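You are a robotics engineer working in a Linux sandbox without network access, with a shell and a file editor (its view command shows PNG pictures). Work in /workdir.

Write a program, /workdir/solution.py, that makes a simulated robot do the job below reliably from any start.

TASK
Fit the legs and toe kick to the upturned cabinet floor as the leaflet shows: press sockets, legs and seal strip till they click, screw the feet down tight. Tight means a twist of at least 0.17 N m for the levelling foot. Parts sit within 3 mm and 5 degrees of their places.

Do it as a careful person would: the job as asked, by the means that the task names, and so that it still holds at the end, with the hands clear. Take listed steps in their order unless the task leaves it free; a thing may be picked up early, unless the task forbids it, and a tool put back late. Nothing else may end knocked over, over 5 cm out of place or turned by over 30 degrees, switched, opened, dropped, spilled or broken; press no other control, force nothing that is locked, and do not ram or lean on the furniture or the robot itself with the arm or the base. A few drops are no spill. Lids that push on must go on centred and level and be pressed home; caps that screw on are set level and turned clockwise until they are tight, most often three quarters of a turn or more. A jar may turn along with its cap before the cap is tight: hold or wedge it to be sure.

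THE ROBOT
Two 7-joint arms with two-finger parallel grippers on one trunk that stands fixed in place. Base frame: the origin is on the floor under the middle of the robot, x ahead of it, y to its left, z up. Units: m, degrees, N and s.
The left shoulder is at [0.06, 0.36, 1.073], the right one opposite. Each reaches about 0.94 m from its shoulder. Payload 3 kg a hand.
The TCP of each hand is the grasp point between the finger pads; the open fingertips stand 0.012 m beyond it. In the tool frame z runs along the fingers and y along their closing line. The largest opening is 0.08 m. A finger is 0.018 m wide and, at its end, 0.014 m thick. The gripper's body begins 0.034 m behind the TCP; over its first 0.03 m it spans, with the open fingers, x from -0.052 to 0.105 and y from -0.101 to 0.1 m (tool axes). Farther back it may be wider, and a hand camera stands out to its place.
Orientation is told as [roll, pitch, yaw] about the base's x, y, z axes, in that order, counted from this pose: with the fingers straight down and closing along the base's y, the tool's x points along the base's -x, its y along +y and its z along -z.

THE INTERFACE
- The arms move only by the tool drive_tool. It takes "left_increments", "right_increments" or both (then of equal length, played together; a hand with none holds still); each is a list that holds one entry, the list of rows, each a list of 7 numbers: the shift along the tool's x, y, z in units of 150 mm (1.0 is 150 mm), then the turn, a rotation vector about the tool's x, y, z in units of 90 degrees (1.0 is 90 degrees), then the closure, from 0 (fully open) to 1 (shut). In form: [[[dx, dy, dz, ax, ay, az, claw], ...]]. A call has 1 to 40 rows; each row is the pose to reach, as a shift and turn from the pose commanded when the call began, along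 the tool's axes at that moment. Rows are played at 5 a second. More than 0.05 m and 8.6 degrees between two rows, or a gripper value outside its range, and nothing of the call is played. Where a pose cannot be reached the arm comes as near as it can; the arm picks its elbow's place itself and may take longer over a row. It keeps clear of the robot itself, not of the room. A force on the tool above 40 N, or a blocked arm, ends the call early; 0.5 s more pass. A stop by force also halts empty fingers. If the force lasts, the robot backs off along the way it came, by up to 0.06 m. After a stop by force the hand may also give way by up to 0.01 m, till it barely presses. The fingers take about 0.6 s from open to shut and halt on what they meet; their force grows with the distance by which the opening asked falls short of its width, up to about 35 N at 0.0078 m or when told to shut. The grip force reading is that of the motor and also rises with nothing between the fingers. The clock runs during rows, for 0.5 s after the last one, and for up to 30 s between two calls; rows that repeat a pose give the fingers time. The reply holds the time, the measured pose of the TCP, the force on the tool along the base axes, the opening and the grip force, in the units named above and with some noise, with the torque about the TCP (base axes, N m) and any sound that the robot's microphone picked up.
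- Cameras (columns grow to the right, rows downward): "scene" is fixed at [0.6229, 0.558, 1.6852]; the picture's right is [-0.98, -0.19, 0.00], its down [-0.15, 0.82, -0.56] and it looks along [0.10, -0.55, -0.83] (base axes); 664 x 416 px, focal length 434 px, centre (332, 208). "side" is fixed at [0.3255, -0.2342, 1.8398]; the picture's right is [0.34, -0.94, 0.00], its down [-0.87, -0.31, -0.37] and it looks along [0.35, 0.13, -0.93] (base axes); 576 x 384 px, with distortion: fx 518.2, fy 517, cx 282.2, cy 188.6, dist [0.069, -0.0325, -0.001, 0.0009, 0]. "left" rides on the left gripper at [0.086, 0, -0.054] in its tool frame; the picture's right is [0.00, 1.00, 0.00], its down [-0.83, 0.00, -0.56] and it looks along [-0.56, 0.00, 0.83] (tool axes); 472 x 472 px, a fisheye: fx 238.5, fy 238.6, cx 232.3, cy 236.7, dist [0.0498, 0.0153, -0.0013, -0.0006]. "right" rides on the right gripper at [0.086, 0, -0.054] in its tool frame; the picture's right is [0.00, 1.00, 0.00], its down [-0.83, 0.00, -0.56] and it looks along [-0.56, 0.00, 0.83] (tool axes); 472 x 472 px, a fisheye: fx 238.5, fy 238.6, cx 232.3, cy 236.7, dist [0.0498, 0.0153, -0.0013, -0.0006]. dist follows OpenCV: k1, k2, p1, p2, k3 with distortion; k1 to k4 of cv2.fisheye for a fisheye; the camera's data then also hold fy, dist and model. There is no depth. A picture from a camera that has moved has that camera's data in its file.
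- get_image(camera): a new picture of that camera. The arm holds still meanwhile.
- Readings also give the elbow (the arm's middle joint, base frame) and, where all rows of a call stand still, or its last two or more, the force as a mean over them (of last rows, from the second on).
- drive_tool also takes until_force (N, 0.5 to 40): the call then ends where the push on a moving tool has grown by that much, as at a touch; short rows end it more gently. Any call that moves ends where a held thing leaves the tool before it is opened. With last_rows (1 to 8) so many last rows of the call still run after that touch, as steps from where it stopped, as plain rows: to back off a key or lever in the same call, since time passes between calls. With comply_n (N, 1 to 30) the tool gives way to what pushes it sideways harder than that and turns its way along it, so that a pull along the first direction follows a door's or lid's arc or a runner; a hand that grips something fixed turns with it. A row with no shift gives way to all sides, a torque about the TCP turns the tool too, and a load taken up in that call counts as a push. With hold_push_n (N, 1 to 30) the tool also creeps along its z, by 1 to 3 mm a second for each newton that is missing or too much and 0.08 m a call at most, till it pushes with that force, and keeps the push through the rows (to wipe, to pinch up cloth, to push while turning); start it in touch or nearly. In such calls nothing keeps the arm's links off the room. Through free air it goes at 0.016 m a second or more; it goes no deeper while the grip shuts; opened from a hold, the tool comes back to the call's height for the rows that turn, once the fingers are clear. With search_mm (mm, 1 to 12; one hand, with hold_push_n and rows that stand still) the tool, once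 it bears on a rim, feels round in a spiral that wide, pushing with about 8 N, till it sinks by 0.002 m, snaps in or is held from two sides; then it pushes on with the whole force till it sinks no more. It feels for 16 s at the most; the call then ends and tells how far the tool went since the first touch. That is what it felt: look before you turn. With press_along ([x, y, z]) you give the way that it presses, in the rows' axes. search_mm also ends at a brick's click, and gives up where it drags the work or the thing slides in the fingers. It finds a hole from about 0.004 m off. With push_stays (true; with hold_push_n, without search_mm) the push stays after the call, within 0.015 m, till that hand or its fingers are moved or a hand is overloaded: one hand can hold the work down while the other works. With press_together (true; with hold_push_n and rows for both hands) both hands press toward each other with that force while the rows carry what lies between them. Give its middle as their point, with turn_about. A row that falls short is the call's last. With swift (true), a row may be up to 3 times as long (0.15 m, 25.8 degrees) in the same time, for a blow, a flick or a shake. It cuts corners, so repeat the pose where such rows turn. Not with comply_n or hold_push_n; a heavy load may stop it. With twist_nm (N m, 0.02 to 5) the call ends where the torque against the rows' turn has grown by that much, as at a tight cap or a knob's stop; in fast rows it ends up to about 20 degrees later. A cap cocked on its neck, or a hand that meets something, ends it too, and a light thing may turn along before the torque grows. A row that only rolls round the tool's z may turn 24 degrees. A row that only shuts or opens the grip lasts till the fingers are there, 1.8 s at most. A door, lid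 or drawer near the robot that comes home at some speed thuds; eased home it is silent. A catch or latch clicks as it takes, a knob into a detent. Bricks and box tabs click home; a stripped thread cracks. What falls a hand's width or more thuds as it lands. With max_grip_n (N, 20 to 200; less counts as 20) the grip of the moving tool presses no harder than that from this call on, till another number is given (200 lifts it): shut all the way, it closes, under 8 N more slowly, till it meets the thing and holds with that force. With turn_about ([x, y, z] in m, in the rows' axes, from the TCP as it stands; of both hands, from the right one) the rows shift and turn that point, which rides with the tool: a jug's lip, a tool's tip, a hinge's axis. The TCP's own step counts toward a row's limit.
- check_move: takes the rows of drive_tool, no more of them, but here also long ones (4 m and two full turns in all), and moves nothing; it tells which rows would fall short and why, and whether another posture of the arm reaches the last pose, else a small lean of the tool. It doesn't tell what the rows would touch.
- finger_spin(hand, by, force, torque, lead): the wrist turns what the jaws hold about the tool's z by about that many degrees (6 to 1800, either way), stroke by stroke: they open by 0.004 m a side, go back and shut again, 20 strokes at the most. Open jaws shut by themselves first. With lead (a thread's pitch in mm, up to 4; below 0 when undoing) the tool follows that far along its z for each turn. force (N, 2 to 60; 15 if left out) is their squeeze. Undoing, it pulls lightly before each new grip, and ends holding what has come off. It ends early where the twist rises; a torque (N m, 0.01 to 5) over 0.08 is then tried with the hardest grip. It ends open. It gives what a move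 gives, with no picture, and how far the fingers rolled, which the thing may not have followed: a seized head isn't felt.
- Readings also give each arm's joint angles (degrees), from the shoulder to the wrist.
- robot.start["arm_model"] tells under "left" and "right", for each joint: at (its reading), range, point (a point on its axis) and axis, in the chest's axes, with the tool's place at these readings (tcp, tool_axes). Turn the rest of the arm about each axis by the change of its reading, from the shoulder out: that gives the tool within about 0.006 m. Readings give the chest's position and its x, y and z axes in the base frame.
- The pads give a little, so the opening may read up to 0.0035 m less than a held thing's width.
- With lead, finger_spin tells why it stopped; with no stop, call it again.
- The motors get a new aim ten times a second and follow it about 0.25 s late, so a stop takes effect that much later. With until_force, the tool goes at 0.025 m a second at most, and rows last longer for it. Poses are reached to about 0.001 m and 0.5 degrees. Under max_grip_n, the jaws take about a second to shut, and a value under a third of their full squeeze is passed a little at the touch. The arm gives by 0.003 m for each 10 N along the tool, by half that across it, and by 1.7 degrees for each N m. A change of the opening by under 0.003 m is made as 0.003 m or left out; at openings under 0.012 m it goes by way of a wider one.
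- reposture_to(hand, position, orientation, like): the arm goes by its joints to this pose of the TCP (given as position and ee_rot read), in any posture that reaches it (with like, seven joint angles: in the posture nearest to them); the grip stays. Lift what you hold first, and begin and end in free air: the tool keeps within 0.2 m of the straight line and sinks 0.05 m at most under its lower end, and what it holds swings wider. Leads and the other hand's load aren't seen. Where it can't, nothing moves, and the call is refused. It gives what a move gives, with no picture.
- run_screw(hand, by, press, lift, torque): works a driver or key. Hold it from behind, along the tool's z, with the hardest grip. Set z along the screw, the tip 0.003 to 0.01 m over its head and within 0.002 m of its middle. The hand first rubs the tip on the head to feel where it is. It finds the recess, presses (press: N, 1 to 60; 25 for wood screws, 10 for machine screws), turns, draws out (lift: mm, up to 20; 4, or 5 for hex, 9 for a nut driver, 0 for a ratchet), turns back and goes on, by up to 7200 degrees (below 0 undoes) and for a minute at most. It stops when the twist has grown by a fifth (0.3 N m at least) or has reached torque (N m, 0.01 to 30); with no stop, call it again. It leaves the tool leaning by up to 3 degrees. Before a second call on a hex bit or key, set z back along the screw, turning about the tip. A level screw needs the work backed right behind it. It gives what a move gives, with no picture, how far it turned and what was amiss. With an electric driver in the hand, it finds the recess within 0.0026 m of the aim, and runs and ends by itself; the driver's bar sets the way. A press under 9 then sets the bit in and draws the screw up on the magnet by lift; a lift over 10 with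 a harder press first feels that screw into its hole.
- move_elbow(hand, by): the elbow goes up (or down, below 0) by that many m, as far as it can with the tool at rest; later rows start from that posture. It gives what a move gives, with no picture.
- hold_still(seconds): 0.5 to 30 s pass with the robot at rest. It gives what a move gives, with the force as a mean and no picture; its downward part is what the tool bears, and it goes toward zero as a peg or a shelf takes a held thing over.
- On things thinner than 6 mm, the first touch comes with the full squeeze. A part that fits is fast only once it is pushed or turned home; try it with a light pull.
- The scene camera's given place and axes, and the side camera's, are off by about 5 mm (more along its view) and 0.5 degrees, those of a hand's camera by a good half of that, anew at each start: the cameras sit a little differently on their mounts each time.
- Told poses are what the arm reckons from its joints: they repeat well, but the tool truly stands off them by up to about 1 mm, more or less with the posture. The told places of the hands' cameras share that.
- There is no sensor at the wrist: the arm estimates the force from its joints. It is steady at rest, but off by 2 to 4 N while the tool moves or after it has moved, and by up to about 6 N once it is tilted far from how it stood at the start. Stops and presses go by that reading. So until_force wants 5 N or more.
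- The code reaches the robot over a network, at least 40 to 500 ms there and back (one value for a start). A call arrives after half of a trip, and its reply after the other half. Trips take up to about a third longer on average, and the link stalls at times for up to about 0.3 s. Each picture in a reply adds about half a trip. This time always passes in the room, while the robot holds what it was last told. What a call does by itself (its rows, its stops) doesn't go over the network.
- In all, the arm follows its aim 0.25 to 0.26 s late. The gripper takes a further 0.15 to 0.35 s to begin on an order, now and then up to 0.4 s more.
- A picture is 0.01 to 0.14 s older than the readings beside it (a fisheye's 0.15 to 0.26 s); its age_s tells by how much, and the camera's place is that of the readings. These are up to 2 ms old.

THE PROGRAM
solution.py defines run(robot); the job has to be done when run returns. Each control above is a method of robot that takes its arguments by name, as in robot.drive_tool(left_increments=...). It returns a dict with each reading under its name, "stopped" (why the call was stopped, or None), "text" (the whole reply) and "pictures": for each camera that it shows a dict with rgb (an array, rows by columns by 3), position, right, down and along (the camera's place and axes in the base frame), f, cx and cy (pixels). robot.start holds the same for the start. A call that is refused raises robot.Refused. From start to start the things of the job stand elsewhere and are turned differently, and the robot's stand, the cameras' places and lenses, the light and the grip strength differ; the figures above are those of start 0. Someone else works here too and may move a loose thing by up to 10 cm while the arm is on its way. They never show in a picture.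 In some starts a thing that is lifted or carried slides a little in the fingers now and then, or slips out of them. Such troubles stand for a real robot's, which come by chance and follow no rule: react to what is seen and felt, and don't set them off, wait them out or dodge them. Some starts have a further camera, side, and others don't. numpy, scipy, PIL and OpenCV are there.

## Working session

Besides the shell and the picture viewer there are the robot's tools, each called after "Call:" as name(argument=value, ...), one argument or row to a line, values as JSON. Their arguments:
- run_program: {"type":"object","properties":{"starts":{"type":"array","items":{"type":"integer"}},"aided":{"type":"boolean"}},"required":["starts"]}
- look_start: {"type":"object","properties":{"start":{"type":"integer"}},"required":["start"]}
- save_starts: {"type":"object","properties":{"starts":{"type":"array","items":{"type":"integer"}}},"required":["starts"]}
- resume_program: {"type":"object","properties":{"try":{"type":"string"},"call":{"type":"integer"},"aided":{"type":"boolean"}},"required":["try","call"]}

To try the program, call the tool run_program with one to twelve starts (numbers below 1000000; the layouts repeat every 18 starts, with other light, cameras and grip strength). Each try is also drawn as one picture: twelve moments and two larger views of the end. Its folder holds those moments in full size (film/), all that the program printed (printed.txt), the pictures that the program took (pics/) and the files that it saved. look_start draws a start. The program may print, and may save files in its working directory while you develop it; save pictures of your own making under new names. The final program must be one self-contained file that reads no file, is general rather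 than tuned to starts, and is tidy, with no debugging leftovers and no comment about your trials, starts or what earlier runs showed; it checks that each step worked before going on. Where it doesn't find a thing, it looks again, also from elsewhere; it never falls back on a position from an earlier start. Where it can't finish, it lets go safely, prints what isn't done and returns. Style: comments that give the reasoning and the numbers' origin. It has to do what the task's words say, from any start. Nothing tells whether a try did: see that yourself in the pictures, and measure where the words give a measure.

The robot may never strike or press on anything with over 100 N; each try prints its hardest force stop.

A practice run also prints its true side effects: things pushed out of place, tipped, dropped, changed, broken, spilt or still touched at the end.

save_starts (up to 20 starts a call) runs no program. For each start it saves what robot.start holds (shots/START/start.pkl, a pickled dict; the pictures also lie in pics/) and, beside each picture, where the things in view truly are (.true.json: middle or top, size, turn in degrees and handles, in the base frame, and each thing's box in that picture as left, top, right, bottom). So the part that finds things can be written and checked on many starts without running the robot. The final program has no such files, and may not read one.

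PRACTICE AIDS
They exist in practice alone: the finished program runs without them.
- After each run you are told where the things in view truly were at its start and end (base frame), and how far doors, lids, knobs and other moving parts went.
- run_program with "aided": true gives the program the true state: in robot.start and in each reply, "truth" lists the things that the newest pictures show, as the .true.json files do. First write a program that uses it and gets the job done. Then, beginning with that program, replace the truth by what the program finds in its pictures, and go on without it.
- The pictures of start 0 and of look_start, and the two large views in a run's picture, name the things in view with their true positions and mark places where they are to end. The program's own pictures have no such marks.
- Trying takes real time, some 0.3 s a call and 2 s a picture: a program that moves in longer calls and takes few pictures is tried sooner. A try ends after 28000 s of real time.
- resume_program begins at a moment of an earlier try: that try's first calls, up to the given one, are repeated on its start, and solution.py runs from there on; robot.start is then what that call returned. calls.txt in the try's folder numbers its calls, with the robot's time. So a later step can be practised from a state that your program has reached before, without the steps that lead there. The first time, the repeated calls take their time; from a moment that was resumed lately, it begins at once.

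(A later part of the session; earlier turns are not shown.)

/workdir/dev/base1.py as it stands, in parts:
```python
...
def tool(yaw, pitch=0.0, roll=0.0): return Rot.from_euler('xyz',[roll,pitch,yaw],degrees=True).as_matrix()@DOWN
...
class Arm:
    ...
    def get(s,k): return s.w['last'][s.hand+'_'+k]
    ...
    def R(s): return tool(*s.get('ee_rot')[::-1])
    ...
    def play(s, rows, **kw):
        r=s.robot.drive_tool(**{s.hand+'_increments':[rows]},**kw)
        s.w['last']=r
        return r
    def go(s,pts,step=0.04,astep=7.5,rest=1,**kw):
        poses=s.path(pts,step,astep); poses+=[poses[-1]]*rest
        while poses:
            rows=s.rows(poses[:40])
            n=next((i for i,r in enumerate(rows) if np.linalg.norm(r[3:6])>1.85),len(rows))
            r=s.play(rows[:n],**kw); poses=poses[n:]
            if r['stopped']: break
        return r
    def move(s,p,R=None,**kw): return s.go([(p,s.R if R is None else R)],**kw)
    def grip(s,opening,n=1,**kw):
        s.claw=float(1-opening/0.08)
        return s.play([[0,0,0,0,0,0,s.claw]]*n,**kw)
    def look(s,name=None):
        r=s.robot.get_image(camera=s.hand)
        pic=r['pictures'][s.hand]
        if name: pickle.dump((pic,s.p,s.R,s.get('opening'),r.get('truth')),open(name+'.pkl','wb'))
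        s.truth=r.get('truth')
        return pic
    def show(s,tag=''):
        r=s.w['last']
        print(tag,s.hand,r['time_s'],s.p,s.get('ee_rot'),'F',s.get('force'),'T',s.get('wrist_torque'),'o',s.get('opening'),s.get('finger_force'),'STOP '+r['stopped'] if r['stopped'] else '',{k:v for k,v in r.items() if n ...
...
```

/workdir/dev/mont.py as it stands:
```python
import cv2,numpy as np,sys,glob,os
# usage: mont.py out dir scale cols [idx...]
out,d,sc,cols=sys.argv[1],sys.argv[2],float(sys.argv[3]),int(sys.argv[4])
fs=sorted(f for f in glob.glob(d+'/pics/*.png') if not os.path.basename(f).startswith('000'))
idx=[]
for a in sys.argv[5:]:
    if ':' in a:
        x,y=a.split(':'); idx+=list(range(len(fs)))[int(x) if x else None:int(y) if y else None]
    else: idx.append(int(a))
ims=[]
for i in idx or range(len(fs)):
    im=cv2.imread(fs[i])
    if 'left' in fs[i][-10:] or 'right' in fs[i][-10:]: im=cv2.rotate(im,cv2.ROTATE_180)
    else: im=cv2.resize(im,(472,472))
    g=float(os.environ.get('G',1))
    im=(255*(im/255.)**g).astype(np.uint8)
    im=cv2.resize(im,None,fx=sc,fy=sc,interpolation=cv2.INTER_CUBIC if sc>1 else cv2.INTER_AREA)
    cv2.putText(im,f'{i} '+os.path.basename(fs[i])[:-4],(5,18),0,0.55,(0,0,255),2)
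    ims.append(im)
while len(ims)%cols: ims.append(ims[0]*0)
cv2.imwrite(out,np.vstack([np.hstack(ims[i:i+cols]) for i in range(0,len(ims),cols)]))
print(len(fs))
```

View /workdir/v/a.png

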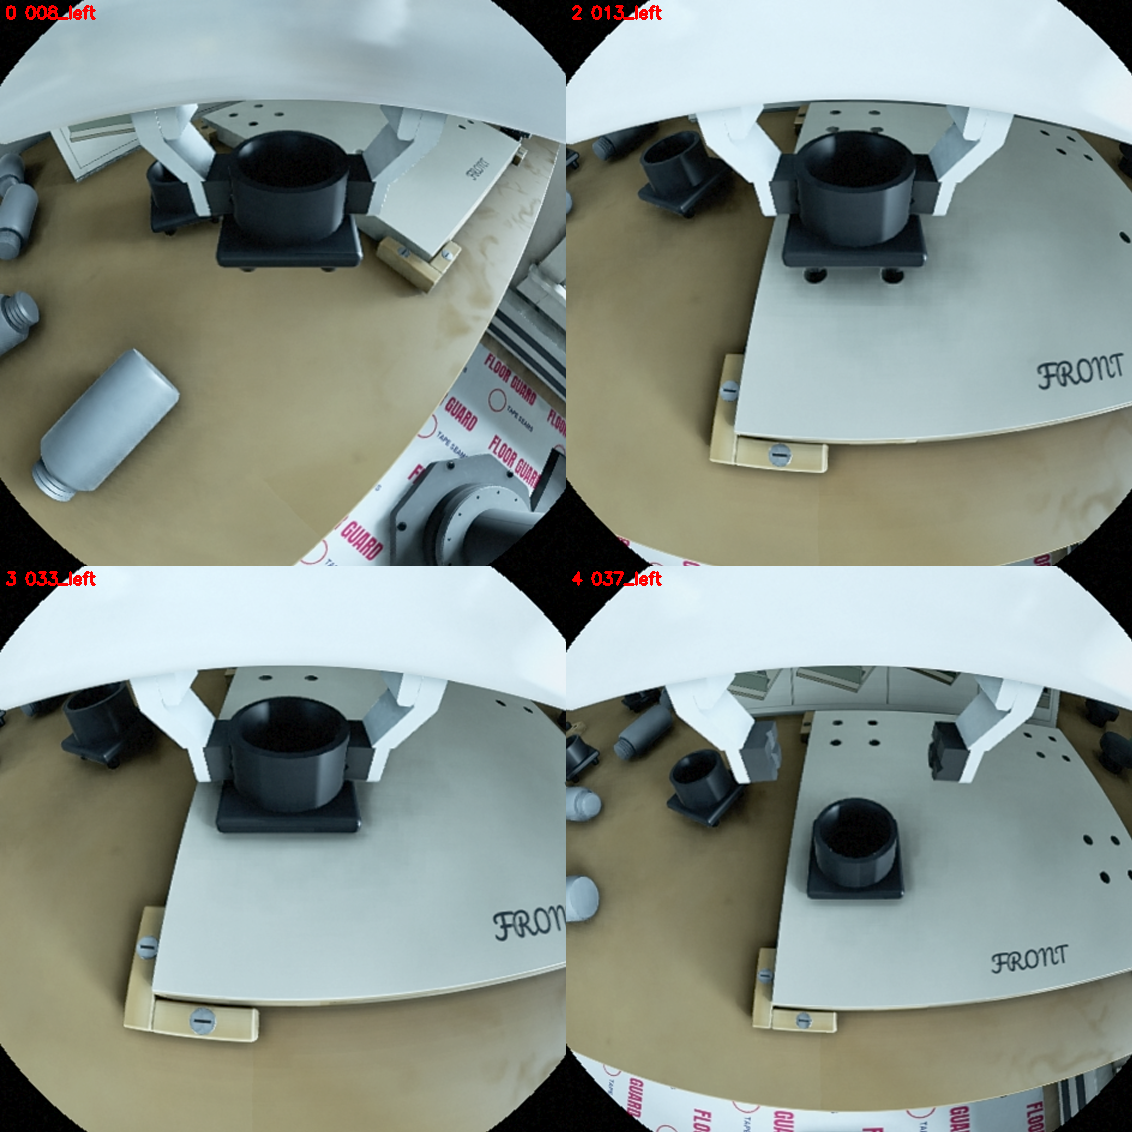

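```bash
cd /workdir/dev; cat >> base1.py <<'E'
def tx(r): 
    print('   |',' / '.join(l for l in r['text'].split('\n') if not l.startswith(('left_','right_','chest','time_s')) and 'joints allow' not in l))
def still(A,n): return [[0,0,0,0,0,0,A.claw]]*n
def down(A): return [float(x) for x in A.R.T@[0,0,-1]]
E
cat > e6.py <<'E'
def run(robot):
    w={'last':robot.start}
    L=Arm(robot,'left',w); Rr=Arm(robot,'right',w)
    Rr.move([0.45,-0.4,1.05],tool(0))
    for s,y,t,direct in (([0.612,0.118,0.72],137-180,[0.644,0.0095,0.738],1),([0.708,0.124,0.72],65-90,[0.66,-0.085,0.738],0)):
        s=np.array(s); t=np.array(t)
        L.grip(0.06)
        L.go([(s+[0,0,0.15],tool(y)),(s+[0,0,0.07],tool(y))])
        L.move(s+[0,0,0.031],step=0.01)
        L.grip(0.0,2)
        L.go([(s+[0,0,0.09],L.R),(t+[0,0,0.072],tool(0))],step=0.02)
        L.move(t+[0,0,0.036])
        if direct:
            L.move(t+[0,0,0.015],until_force=6); L.show('touch')
            L.play(still(L,10),hold_push_n=30); L.show('p30')
        else:
            L.move(t+[0,0,0.028],until_force=5); L.show('touch')
        L.grip(0.06); L.move(t+[0,0,0.12])
    L.move([0.6,0.25,0.95])
    Rr.grip(0.06); Rr.go([(t+[0,0.0-0.0017,0.12],tool(0,-15)),(t+[0,-0.0017,0.06],tool(0,-15))]); Rr.look()
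    Rr.move(t+[0,-0.0017,0.033],step=0.01); Rr.grip(0,2); Rr.show('grip')
    t=np.array([0.6445,-0.1825,0.738])
    Rr.go([(Rr.p+[0,0,0.015],Rr.R),(t+[0,0,0.048],Rr.R)]); Rr.move(t+[0,0,0.038]); Rr.look()
    Rr.move(t+[0,0,0.015],until_force=6); Rr.show('touch')
    Rr.play(still(Rr,10),hold_push_n=30,press_along=down(Rr)); Rr.show('p30')
    Rr.grip(0.06); Rr.move(t+[0,0,0.15])
    for c,y,t in (([0.606,0.234,0.736],99,[0.6445,0.008,0.738]),([0.706,0.285,0.736],-97,[0.6445,-0.1825,0.738])):
        a=np.array([np.cos(np.radians(y)),np.sin(np.radians(y)),0]); g=np.array(c)-0.021*a; t=np.array(t)
        L.grip(0.055)
        L.go([(g+[0,0,0.15],tool(y)),(g+[0,0,0.05],tool(y))])
        L.move(g+[0,0,0.002],step=0.01); L.grip(0,2); L.show('grip'); print(L.get('joint angles'))
        H=np.array([0.60,-0.02,0.93]); a=np.array([0,-0.707,0.707])
        Rr.move(H+a*0.12,tool(90,-60)); print(Rr.get('joint angles'))
        L.go([(g+[0,0,0.12],L.R),(H+[0,0.1,0],tool(-90,-45)),(H,tool(-90,-45))]); L.show('present'); print(L.get('joint angles'))
        L.look();Rr.look()
        Rr.move(H+a*0.036+[0,0,0],step=0.01); Rr.show('meet');print(Rr.get('joint angles'),Rr.get('elbow'),L.get('elbow'))
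        Rr.look(); robot.get_image(camera='scene')
        Rr.grip(0,2); Rr.show('grip'); L.show()
        L.grip(0.06); L.go([(H-L.R[:,2]*0.06,L.R),([0.6,0.25,0.98],tool(-30))])
        Rr.show('alone')
        Rr.move(t+[0,0,0.11],tool(20,-15)); Rr.look()
        Rr.move(t+[0,0,0.087]); Rr.look()
        Rr.move(t+[0,0,0.05],until_force=6); Rr.show('touch')
        r=Rr.play(still(Rr,10),hold_push_n=30,press_along=down(Rr),search_mm=4); Rr.show('p30'); tx(r)
        Rr.look()
        Rr.grip(0.06); Rr.move(t+[0,0,0.17])
E
cat base1.py e6.py > ../solution.py
```

```text
(no output)
```

Call:
run_program(
  starts=[0],
  aided=true,
)

```text
start 0: the program ran to its end; ended at 148 s after 80 calls; force stops 0; side effects: cl socket3 is still touched; cl leg4 does not stay where it was left; cl socket1 does not stay where it was left; picture: runs/007_start0/film.png
truly, at the start (base frame, m): toe kick board middle [0.692, -0.389, 0.76], turned 180.0 degrees; leg socket middle [0.612, 0.118, 0.74], turned 137.0 degrees; leg socket middle [0.781, 0.343, 0.74], turned -28.0 degrees; leg socket middle [0.708, 0.124, 0.74], turned 65.0 degrees; leg socket middle [0.925, 0.328, 0.74], turned -129.0 degrees; cabinet leg middle [0.706, 0.285, 0.736], turned -97.0 degrees; cabinet leg middle [0.811, 0.249, 0.736], turned 162.0 degrees; cabinet leg middle [0.917, 0.25, 0.736], turned 176.0 degrees; cabinet leg middle [0.606, 0.234, 0.736], turned 99.0 degrees; levelling foot middle [0.583, -0.266, 0.736], turned -176.0 degrees; levelling foot middle [0.652, -0.294, 0.736], turned -93.0 degrees; levelling foot middle [0.784, -0.295, 0.736], turned 34.0 degrees; levelling foot middle [0.891, -0.347, 0.736], turned -23.0 degrees; floor seal strip middle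 [0.7, -0.488, 0.73], turned 171.0 degrees; cabinet floor panel middle [0.688, -0.085, 0.729], turned -90.0 degrees
truly, at the end (base frame, m): toe kick board middle [0.692, -0.389, 0.76], turned 180.0 degrees; leg socket middle [0.646, 0.007, 0.876], turned 180.0 degrees; leg socket middle [0.781, 0.343, 0.74], turned -28.0 degrees; leg socket middle [0.646, -0.183, 0.887], turned 89.0 degrees; leg socket middle [0.925, 0.328, 0.74], turned -129.0 degrees; cabinet leg middle [0.641, 0.354, 0.736], turned 6.0 degrees; cabinet leg middle [0.811, 0.249, 0.736], turned 162.0 degrees; cabinet leg middle [0.917, 0.25, 0.736], turned 176.0 degrees; cabinet leg middle [0.646, 0.009, 0.911], turned 20.0 degrees; levelling foot middle [0.583, -0.266, 0.736], turned -176.0 degrees; levelling foot middle [0.652, -0.294, 0.736], turned -93.0 degrees; levelling foot middle [0.784, -0.295, 0.736], turned 34.0 degrees; levelling foot middle [0.891, -0.347, 0.736], turned -23.0 degrees; floor seal strip middle [0.7, -0.488, 0.73], turned 171.0 degrees; cabinet floor panel middle [0.691, -0.089, 0.862], turned -90.0 degrees; door plank middle [0.655, 0.428, 0.732], turned 0.0 degrees
53  0.9546] [0.1, -60.3, 89.9] F [-0.7, 3.2, 0.0] T [-0.66, -0.31, 0.09] o 0.032 34.9  
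touch right 92.4 [0.6449 0.0078 0.819 ] [0.0, -14.8, 20.2] F [-1.3, 1.2, 1.1] T [-0.19, -0.11, 0.3] o 0.032 35.3 STOP stopped in row 1 (right hand): the force on the tool changed by as much as was asked; the commanded pose now lies on the row's line, as far along as the tool got 
p30 right 96.8 [0.6456 0.0096 0.7971] [0.1, -14.9, 20.1] F [-0.8, 0.0, 4.3] T [-0.24, 0.13, 0.17] o 0.032 35.7 STOP stopped in row 10 (right hand): it sank and bears again, or is held from two sides; the commanded pose is now the measured one {'the right tool went since the first touch': [0.0005, 0.0019, -0.0219], 'heard': 'snap'}
   | the right tool went since the first touch: [0.0005, 0.0019, -0.0219] / heard: snap / stopped in row 10 (right hand): it sank and bears again, or is held from two sides; the commanded pose is now the measured one
grip left 107.9 [0.7087 0.3064 0.7388] [0.0, 0.0, -97.0] F [-1.8, 0.4, -0.9] T [-0.13, -0.03, 0.18] o 0.0 27.0  
[-7.8, 48.5, 12.9, 99.9, -17.7, 33.5, -81.3]
[-26.8, 14.7, 41.8, 122.7, 67.3, 53.5, -123.8]
present left 114.8 [ 0.5997 -0.02    0.9298] [0.0, -45.1, -89.8] F [-1.6, 1.0, -1.6] T [-0.5, -0.1, 0.34] o 0.0 27.2  
[-18.6, 36.8, 53.4, 116.7, 32.9, 22.3, -95.4]
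meet right 117.7 [ 0.599  -0.0449  0.955 ] [-0.5, -60.0, 90.3] F [-0.5, 0.9, 1.9] T [-0.47, -0.32, -0.08] o 0.0601 0.1  
[-19.4, 25.6, 42.7, 119.9, 69.4, 42.1, -127.8] [0.259, -0.3711, 1.3321] [0.2981, 0.37, 1.2969]
grip right 119.7 [ 0.599  -0.0451  0.9551] [-0.5, -59.9, 90.3] F [-0.6, 0.9, 2.0] T [-0.49, -0.34, -0.09] o 0.0 24.4  
 left 119.7 [ 0.5998 -0.0198  0.9296] [0.0, -45.1, -89.7] F [-1.5, 1.1, -1.7] T [-0.53, -0.16, 0.34] o 0.0 27.5  
alone right 124.3 [ 0.599  -0.0449  0.9551] [-0.5, -59.9, 90.3] F [-1.2, 1.8, 1.8] T [-0.49, -0.29, -0.05] o 0.0 23.7  
touch right 131.4 [ 0.6444 -0.1825  0.788 ] [0.4, -15.1, 19.9] F [-0.3, 0.1, 1.5] T [-0.08, -0.16, 0.38] o 0.0 24.0  
p30 right 140.6 [ 0.6415 -0.1819  0.7658] [-0.6, -13.8, 19.9] F [-1.5, 2.0, 0.2] T [-0.24, -0.07, 0.3] o 0.0 23.7 STOP stopped in row 10 (right hand): it sank and bears again, or is held from two sides; the commanded pose is now the measured one {'the right tool went since the first touch': [-0.0033, 0.0008, -0.0128]}
   | the right tool went since the first touch: [-0.0033, 0.0008, -0.0128] / stopped in row 10 (right hand): it sank and bears again, or is held from two sides; the commanded pose is now the measured one
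```

```bash
cd /workdir; head -20 runs/007_start0/printed.txt | cut -c1-230; G=0.7 python3 dev/mont.py v/a.png runs/007_start0 0.9 3 1:10
```

```text
touch left 13.6 [0.6436 0.0096 0.7591] [0.0, -0.1, -0.2] F [-1.9, -0.9, 0.7] T [-0.02, -0.24, 0.12] o 0.039 35.3 STOP stopped in row 2 (left hand): the force on the tool changed by as much as was asked; the commanded pose now lies
p30 left 16.1 [0.6444 0.0094 0.7589] [-0.1, -0.5, -0.2] F [-11.9, 6.8, 28.1] T [0.07, -0.1, 0.16] o 0.039 35.1  
touch left 31.7 [ 0.6607 -0.086   0.7686] [0.0, -0.1, -0.1] F [-0.8, -0.4, 0.2] T [-0.09, -0.15, 0.2] o 0.041 35.0 STOP stopped in row 2 (left hand): the force on the tool changed by as much as was asked; the commanded pose now li
grip right 44.9 [ 0.6597 -0.0867  0.7712] [0.0, -15.0, 0.0] F [-0.2, 1.4, 1.3] T [-0.2, -0.14, 0.08] o 0.041 35.0  
touch right 48.8 [ 0.6445 -0.182   0.7711] [0.0, -15.0, 0.0] F [0.4, -0.4, 1.3] T [-0.18, -0.03, 0.26] o 0.041 35.0 STOP stopped in row 1 (right hand): the force on the tool changed by as much as was asked; the commanded pose now 
p30 right 51.4 [ 0.6444 -0.181   0.7612] [0.3, -14.9, 0.0] F [-9.3, -2.6, 22.1] T [-0.05, -0.05, 0.19] o 0.041 34.9  {'heard': 'snap'}
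grip left 64.2 [0.6097 0.2128 0.7384] [0.2, 0.0, 99.0] F [-2.2, -0.1, 2.8] T [-0.21, -0.18, -0.01] o 0.0304 34.5  
[27.6, 39.1, -11.0, 119.1, 17.9, 23.6, 101.5]
[-60.4, 47.7, 81.8, 126.9, 23.2, 30.9, -98.2]
present left 76.9 [ 0.5997 -0.0204  0.9296] [0.0, -44.7, -90.1] F [-2.7, 0.6, -0.5] T [-0.34, -0.22, 0.49] o 0.0304 35.2  
[-4.3, 29.4, 37.8, 114.6, 50.0, 28.7, -105.8]
meet right 79.7 [ 0.5996 -0.0451  0.9546] [0.2, -60.3, 89.9] F [1.0, 1.3, 3.3] T [-0.78, -0.33, 0.18] o 0.0601 0.0  
[-46.8, 54.1, 74.0, 124.6, 22.3, 21.1, -100.2] [0.3019, -0.502, 1.24] [0.2751, 0.3259, 1.3161]
grip right 81.8 [ 0.5997 -0.0453  0.9547] [0.1, -60.3, 89.9] F [1.5, 1.8, 3.4] T [-0.79, -0.34, 0.21] o 0.032 34.9  
 left 81.8 [ 0.5997 -0.0203  0.9297] [0.0, -44.7, -90.1] F [-3.1, 0.5, -0.6] T [-0.37, -0.28, 0.51] o 0.0304 34.8  
alone right 86.4 [ 0.5997 -0.0453  0.9546] [0.1, -60.3, 89.9] F [-0.7, 3.2, 0.0] T [-0.66, -0.31, 0.09] o 0.032 34.9  
touch right 92.4 [0.6449 0.0078 0.819 ] [0.0, -14.8, 20.2] F [-1.3, 1.2, 1.1] T [-0.19, -0.11, 0.3] o 0.032 35.3 STOP stopped in row 1 (right hand): the force on the tool changed by as much as was asked; the commanded pose now lie
p30 right 96.8 [0.6456 0.0096 0.7971] [0.1, -14.9, 20.1] F [-0.8, 0.0, 4.3] T [-0.24, 0.13, 0.17] o 0.032 35.7 STOP stopped in row 10 (right hand): it sank and bears again, or is held from two sides; the commanded pose is now the 
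   | the right tool went since the first touch: [0.0005, 0.0019, -0.0219] / heard: snap / stopped in row 10 (right hand): it sank and bears again, or is held from two sides; the commanded pose is now the measured one
grip left 107.9 [0.7087 0.3064 0.7388] [0.0, 0.0, -97.0] F [-1.8, 0.4, -0.9] T [-0.13, -0.03, 0.18] o 0.0 27.0  
16
```

View /workdir/v/a.png

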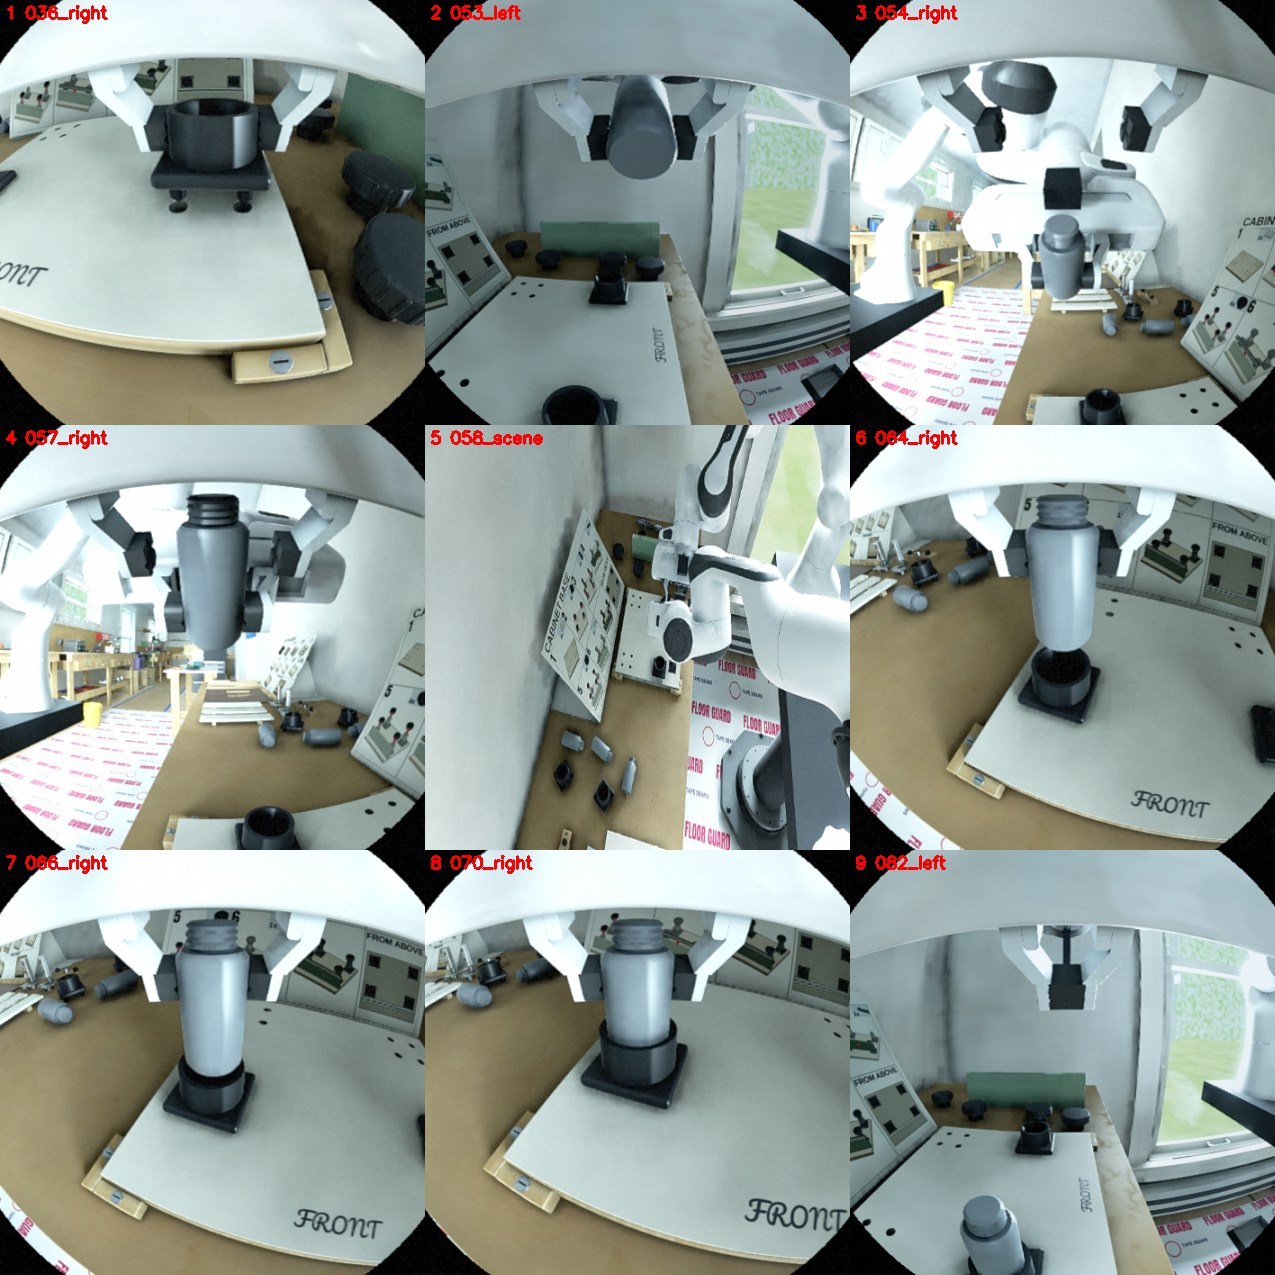

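```bash
cd /workdir/dev; sed -n 52,64p ../runs/007_start0/calls.txt; cat > e7.py <<'E'
def run(robot):
    w={'last':robot.start}
    L=Arm(robot,'left',w); Rr=Arm(robot,'right',w)
    L.move([0.68,0.28,0.9],tool(0)); L.look()
    T=[t for t in L.truth if t['name']=='cabinet leg' and t['tilt']>45 and t['centre'][0]<0.75][0]; print(T)
    for c,y,t in ((T['centre'],T['yaw'],[0.6455,-0.1815,0.738]),):
        a=np.array([np.cos(np.radians(y)),np.sin(np.radians(y)),0]); g=np.array(c)-0.021*a; t=np.array(t)
        L.grip(0.055)
        L.go([(g+[0,0,0.15],tool(y)),(g+[0,0,0.05],tool(y))]); L.look(); print([t for t in L.truth if t['name']=='cabinet leg'])
        L.move(g+[0,0,0.002],step=0.01); L.grip(0,2); L.show('grip')
        if L.get('opening')<0.02: return
        H=np.array([0.60,-0.02,0.93]); a=np.array([0,-0.707,0.707])
        Rr.move(H+a*0.12,tool(90,-60))
        L.go([(g+[0,0,0.12],L.R),(H+[0,0.1,0],tool(-90,-45)),(H,tool(-90,-45))])
        Rr.move(H+a*0.036+[0,0,0],step=0.01)
        Rr.grip(0,2)
        L.grip(0.06); L.go([(H-L.R[:,2]*0.06,L.R),([0.6,0.25,0.98],tool(-30))])
        Rr.move(t+[0,0,0.11],tool(20,-15))
        Rr.move(t+[0,0,0.087])
        r=Rr.play(still(Rr,10),hold_push_n=30,press_along=down(Rr),search_mm=4); Rr.show('p30'); tx(r)
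        Rr.grip(0.06); Rr.move(t+[0,0,0.17])
    # toe kick
    g=np.array([0.692,-0.389+0.025-0.0015,0.80])
    Rr.grip(0.04); Rr.go([(g+[0,0,0.12],tool(0)),(g+[0,0,0.03],tool(0))]); Rr.look()
    Rr.move(g+[0,0,-0.015],step=0.01); Rr.grip(0,2); Rr.show('grip')
    Rr.move(g+[0,0,0.095],step=0.02); Rr.show('lift'); Rr.look()
    t=np.array([0.6455-0.038,-0.0868,0.738+0.065])
    Rr.move(t+[0,0,0.09],tool(90.2),step=0.025,astep=5); Rr.look(); print(Rr.get('joint angles'))
    Rr.move(t+[0,0,0.042],step=0.01); Rr.look(); Rr.show('over')
    for i in range(12):
        r=Rr.play([[0,0,0.004/0.15,0,0,0,Rr.claw]]); Rr.show(f'd{i}')
        if Rr.get('force')[2]>12: break
    Rr.look()
    r=Rr.play(still(Rr,10),hold_push_n=15); Rr.show('p15')
    Rr.look()
    Rr.grip(0.035); Rr.move(t+[0,0,0.1]); Rr.look()
E
cat base1.py e7.py > ../solution.py
```

```text
52 91.2 s get_image
53 92.4 s drive_tool
54 96.8 s drive_tool
55 96.9 s get_image
56 98.6 s drive_tool
57 100.0 s drive_tool
58 101.1 s drive_tool
59 104.5 s drive_tool
60 106.3 s drive_tool
61 107.9 s drive_tool
62 111.5 s drive_tool
63 114.8 s drive_tool
64 114.9 s get_image
```

Call:
resume_program(
  try="runs/007_start0",
  call=57,
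  aided=true,
)

```text
start 0: the program ran to its end; ended at 111 s after 7 calls; force stops 0; side effects: none; picture: runs/008_start0/film.png
truly, at the start (base frame, m): toe kick board middle [0.692, -0.389, 0.76], turned 180.0 degrees; leg socket middle [0.612, 0.118, 0.74], turned 137.0 degrees; leg socket middle [0.781, 0.343, 0.74], turned -28.0 degrees; leg socket middle [0.708, 0.124, 0.74], turned 65.0 degrees; leg socket middle [0.925, 0.328, 0.74], turned -129.0 degrees; cabinet leg middle [0.706, 0.285, 0.736], turned -97.0 degrees; cabinet leg middle [0.811, 0.249, 0.736], turned 162.0 degrees; cabinet leg middle [0.917, 0.25, 0.736], turned 176.0 degrees; cabinet leg middle [0.606, 0.234, 0.736], turned 99.0 degrees; levelling foot middle [0.583, -0.266, 0.736], turned -176.0 degrees; levelling foot middle [0.652, -0.294, 0.736], turned -93.0 degrees; levelling foot middle [0.784, -0.295, 0.736], turned 34.0 degrees; levelling foot middle [0.891, -0.347, 0.736], turned -23.0 degrees; floor seal strip middle [0.7, -0.488, 0.73], turned 171.0 degrees; cabinet floor panel middle [0.688, -0.085, 0.729], turned -90.0 degrees
truly, at the end (base frame, m): toe kick board middle [0.692, -0.389, 0.76], turned 180.0 degrees; leg socket middle [0.642, 0.009, 0.748], turned 180.0 degrees; leg socket middle [0.781, 0.343, 0.74], turned -28.0 degrees; leg socket middle [0.643, -0.181, 0.748], turned 89.0 degrees; leg socket middle [0.925, 0.328, 0.74], turned -129.0 degrees; cabinet leg middle [0.641, 0.354, 0.736], turned 6.0 degrees; cabinet leg middle [0.811, 0.249, 0.736], turned 162.0 degrees; cabinet leg middle [0.917, 0.25, 0.736], turned 176.0 degrees; cabinet leg middle [0.642, 0.009, 0.783], turned 20.0 degrees; levelling foot middle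 [0.583, -0.266, 0.736], turned -176.0 degrees; levelling foot middle [0.652, -0.294, 0.736], turned -93.0 degrees; levelling foot middle [0.784, -0.295, 0.736], turned 34.0 degrees; levelling foot middle [0.891, -0.347, 0.736], turned -23.0 degrees; floor seal strip middle [0.7, -0.488, 0.73], turned 171.0 degrees; door plank middle [0.655, 0.428, 0.732], turned 0.0 degrees; cup hinge middle [0.807, 0.475, 0.759], turned -99.0 degrees
{'name': 'cabinet leg', 'centre': [0.706, 0.285, 0.736], 'size': [0.032, 0.032, 0.074], 'yaw': -97.0, 'tilt': 90, 'foot_top_z': [0.72, 0.752]}
[{'name': 'cabinet leg', 'centre': [0.649, 0.342, 0.736], 'size': [0.032, 0.032, 0.074], 'yaw': 5.0, 'tilt': 90, 'foot_top_z': [0.72, 0.752]}, {'name': 'cabinet leg', 'centre': [0.811, 0.249, 0.736], 'size': [0.032, 0.032, 0.074], 'yaw': 162.0, 'tilt': 90, 'foot_top_z': [0.72, 0.752]}, {'name': 'cabinet leg', 'centre': [0.917, 0.25, 0.736], 'size': [0.032, 0.032, 0.074], 'yaw': 176.0, 'tilt': 90, 'foot_top_z': [0.72, 0.752]}, {'name': 'cabinet leg', 'centre': [0.642, 0.009, 0.783], 'size': [0.032, 0.032, 0.074], 'yaw': 20.0, 'tilt': 0, 'foot_top_z': [0.746, 0.82]}]
grip left 111.1 [0.7083 0.3057 0.7382] [0.1, -0.4, -97.0] F [-1.7, -0.3, 1.2] T [-0.05, -0.25, 0.0] o 0.0 27.0
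```

```bash
cd /workdir/dev; python3 - <<'E'
s=open('e7.py').read()
s=s.replace("""    L.move([0.68,0.28,0.9],tool(0)); L.look()
""","""    L.grip(0.06); L.move(L.p+[0,0,0.1]); L.move([0.68,0.28,0.9],tool(0)); L.look()
""").replace("[0.6455,-0.1815,0.738]","[0.6435,-0.1825,0.738]").replace("0.6455-0.038,-0.0868","0.643-0.038,-0.0875").replace("tool(90.2)","tool(90.5)")
open('e7.py','w').write(s)
E
cat base1.py e7.py > ../solution.py; tail -1 ../runs/008_start0/calls.txt
```

```text
64 111.1 s drive_tool
```

Call:
resume_program(
  try="runs/008_start0",
  call=64,
  aided=true,
)

```text
start 0: the program ran to its end; ended at 124 s after 9 calls; force stops 0; side effects: cl leg1 is still touched; picture: runs/009_start0/film.png
truly, at the start (base frame, m): toe kick board middle [0.692, -0.389, 0.76], turned 180.0 degrees; leg socket middle [0.612, 0.118, 0.74], turned 137.0 degrees; leg socket middle [0.781, 0.343, 0.74], turned -28.0 degrees; leg socket middle [0.708, 0.124, 0.74], turned 65.0 degrees; leg socket middle [0.925, 0.328, 0.74], turned -129.0 degrees; cabinet leg middle [0.706, 0.285, 0.736], turned -97.0 degrees; cabinet leg middle [0.811, 0.249, 0.736], turned 162.0 degrees; cabinet leg middle [0.917, 0.25, 0.736], turned 176.0 degrees; cabinet leg middle [0.606, 0.234, 0.736], turned 99.0 degrees; levelling foot middle [0.583, -0.266, 0.736], turned -176.0 degrees; levelling foot middle [0.652, -0.294, 0.736], turned -93.0 degrees; levelling foot middle [0.784, -0.295, 0.736], turned 34.0 degrees; levelling foot middle [0.891, -0.347, 0.736], turned -23.0 degrees; floor seal strip middle [0.7, -0.488, 0.73], turned 171.0 degrees; cabinet floor panel middle [0.688, -0.085, 0.729], turned -90.0 degrees
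truly, at the end (base frame, m): toe kick board middle [0.692, -0.389, 0.76], turned 180.0 degrees; leg socket middle [0.642, 0.009, 0.748], turned 180.0 degrees; leg socket middle [0.781, 0.343, 0.74], turned -28.0 degrees; leg socket middle [0.643, -0.181, 0.748], turned 89.0 degrees; leg socket middle [0.925, 0.328, 0.74], turned -129.0 degrees; cabinet leg middle [0.648, 0.371, 0.736], turned -9.0 degrees; cabinet leg middle [0.811, 0.249, 0.736], turned 162.0 degrees; cabinet leg middle [0.917, 0.25, 0.736], turned 176.0 degrees; cabinet leg middle [0.642, 0.009, 0.783], turned 20.0 degrees; levelling foot middle [0.583, -0.266, 0.736], turned -176.0 degrees; levelling foot middle [0.652, -0.294, 0.736], turned -93.0 degrees; levelling foot middle [0.784, -0.295, 0.736], turned 34.0 degrees; levelling foot middle [0.891, -0.347, 0.736], turned -23.0 degrees; floor seal strip middle [0.7, -0.488, 0.73], turned 171.0 degrees; door plank middle [0.656, 0.433, 0.732], turned -2.0 degrees; door plank middle [0.655, 0.503, 0.732], turned 0.0 degrees
{'name': 'cabinet leg', 'centre': [0.641, 0.354, 0.736], 'size': [0.032, 0.032, 0.074], 'yaw': 6.0, 'tilt': 90, 'foot_top_z': [0.717, 0.755]}
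[{'name': 'cabinet leg', 'centre': [0.641, 0.354, 0.736], 'size': [0.032, 0.032, 0.074], 'yaw': 6.0, 'tilt': 90, 'foot_top_z': [0.717, 0.755]}, {'name': 'cabinet leg', 'centre': [0.811, 0.249, 0.736], 'size': [0.032, 0.032, 0.074], 'yaw': 162.0, 'tilt': 90, 'foot_top_z': [0.72, 0.752]}, {'name': 'cabinet leg', 'centre': [0.917, 0.25, 0.736], 'size': [0.032, 0.032, 0.074], 'yaw': 176.0, 'tilt': 90, 'foot_top_z': [0.72, 0.752]}, {'name': 'cabinet leg', 'centre': [0.642, 0.009, 0.783], 'size': [0.032, 0.032, 0.074], 'yaw': 20.0, 'tilt': 0, 'foot_top_z': [0.746, 0.82]}]
grip left 124.5 [0.6199 0.3518 0.7379] [0.0, 0.0, 5.9] F [-1.0, -0.4, 0.4] T [-0.18, -0.18, 0.13] o 0.0 23.8
```

```bash
cd /workdir; cat runs/009_start0/calls.txt | tail -10; python3 - <<'E'
import cv2,numpy as np,glob
f=cv2.imread('runs/009_start0/film.png'); print(f.shape)
fs=sorted(glob.glob('runs/009_start0/pics/*left.png'))
im=cv2.imread(fs[-1])[::-1,::-1]
cv2.imwrite('v/a.png',np.hstack([f[600:1000],cv2.resize(im,(400,400))]))
E
```

```text
64 111.1 s drive_tool
65 112.3 s drive_tool
66 113.7 s drive_tool
67 117.5 s drive_tool
68 117.5 s get_image
69 118.6 s drive_tool
70 120.6 s drive_tool
71 120.6 s get_image
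72 122.5 s drive_tool
73 124.5 s drive_tool
(1000, 1280, 3)
```

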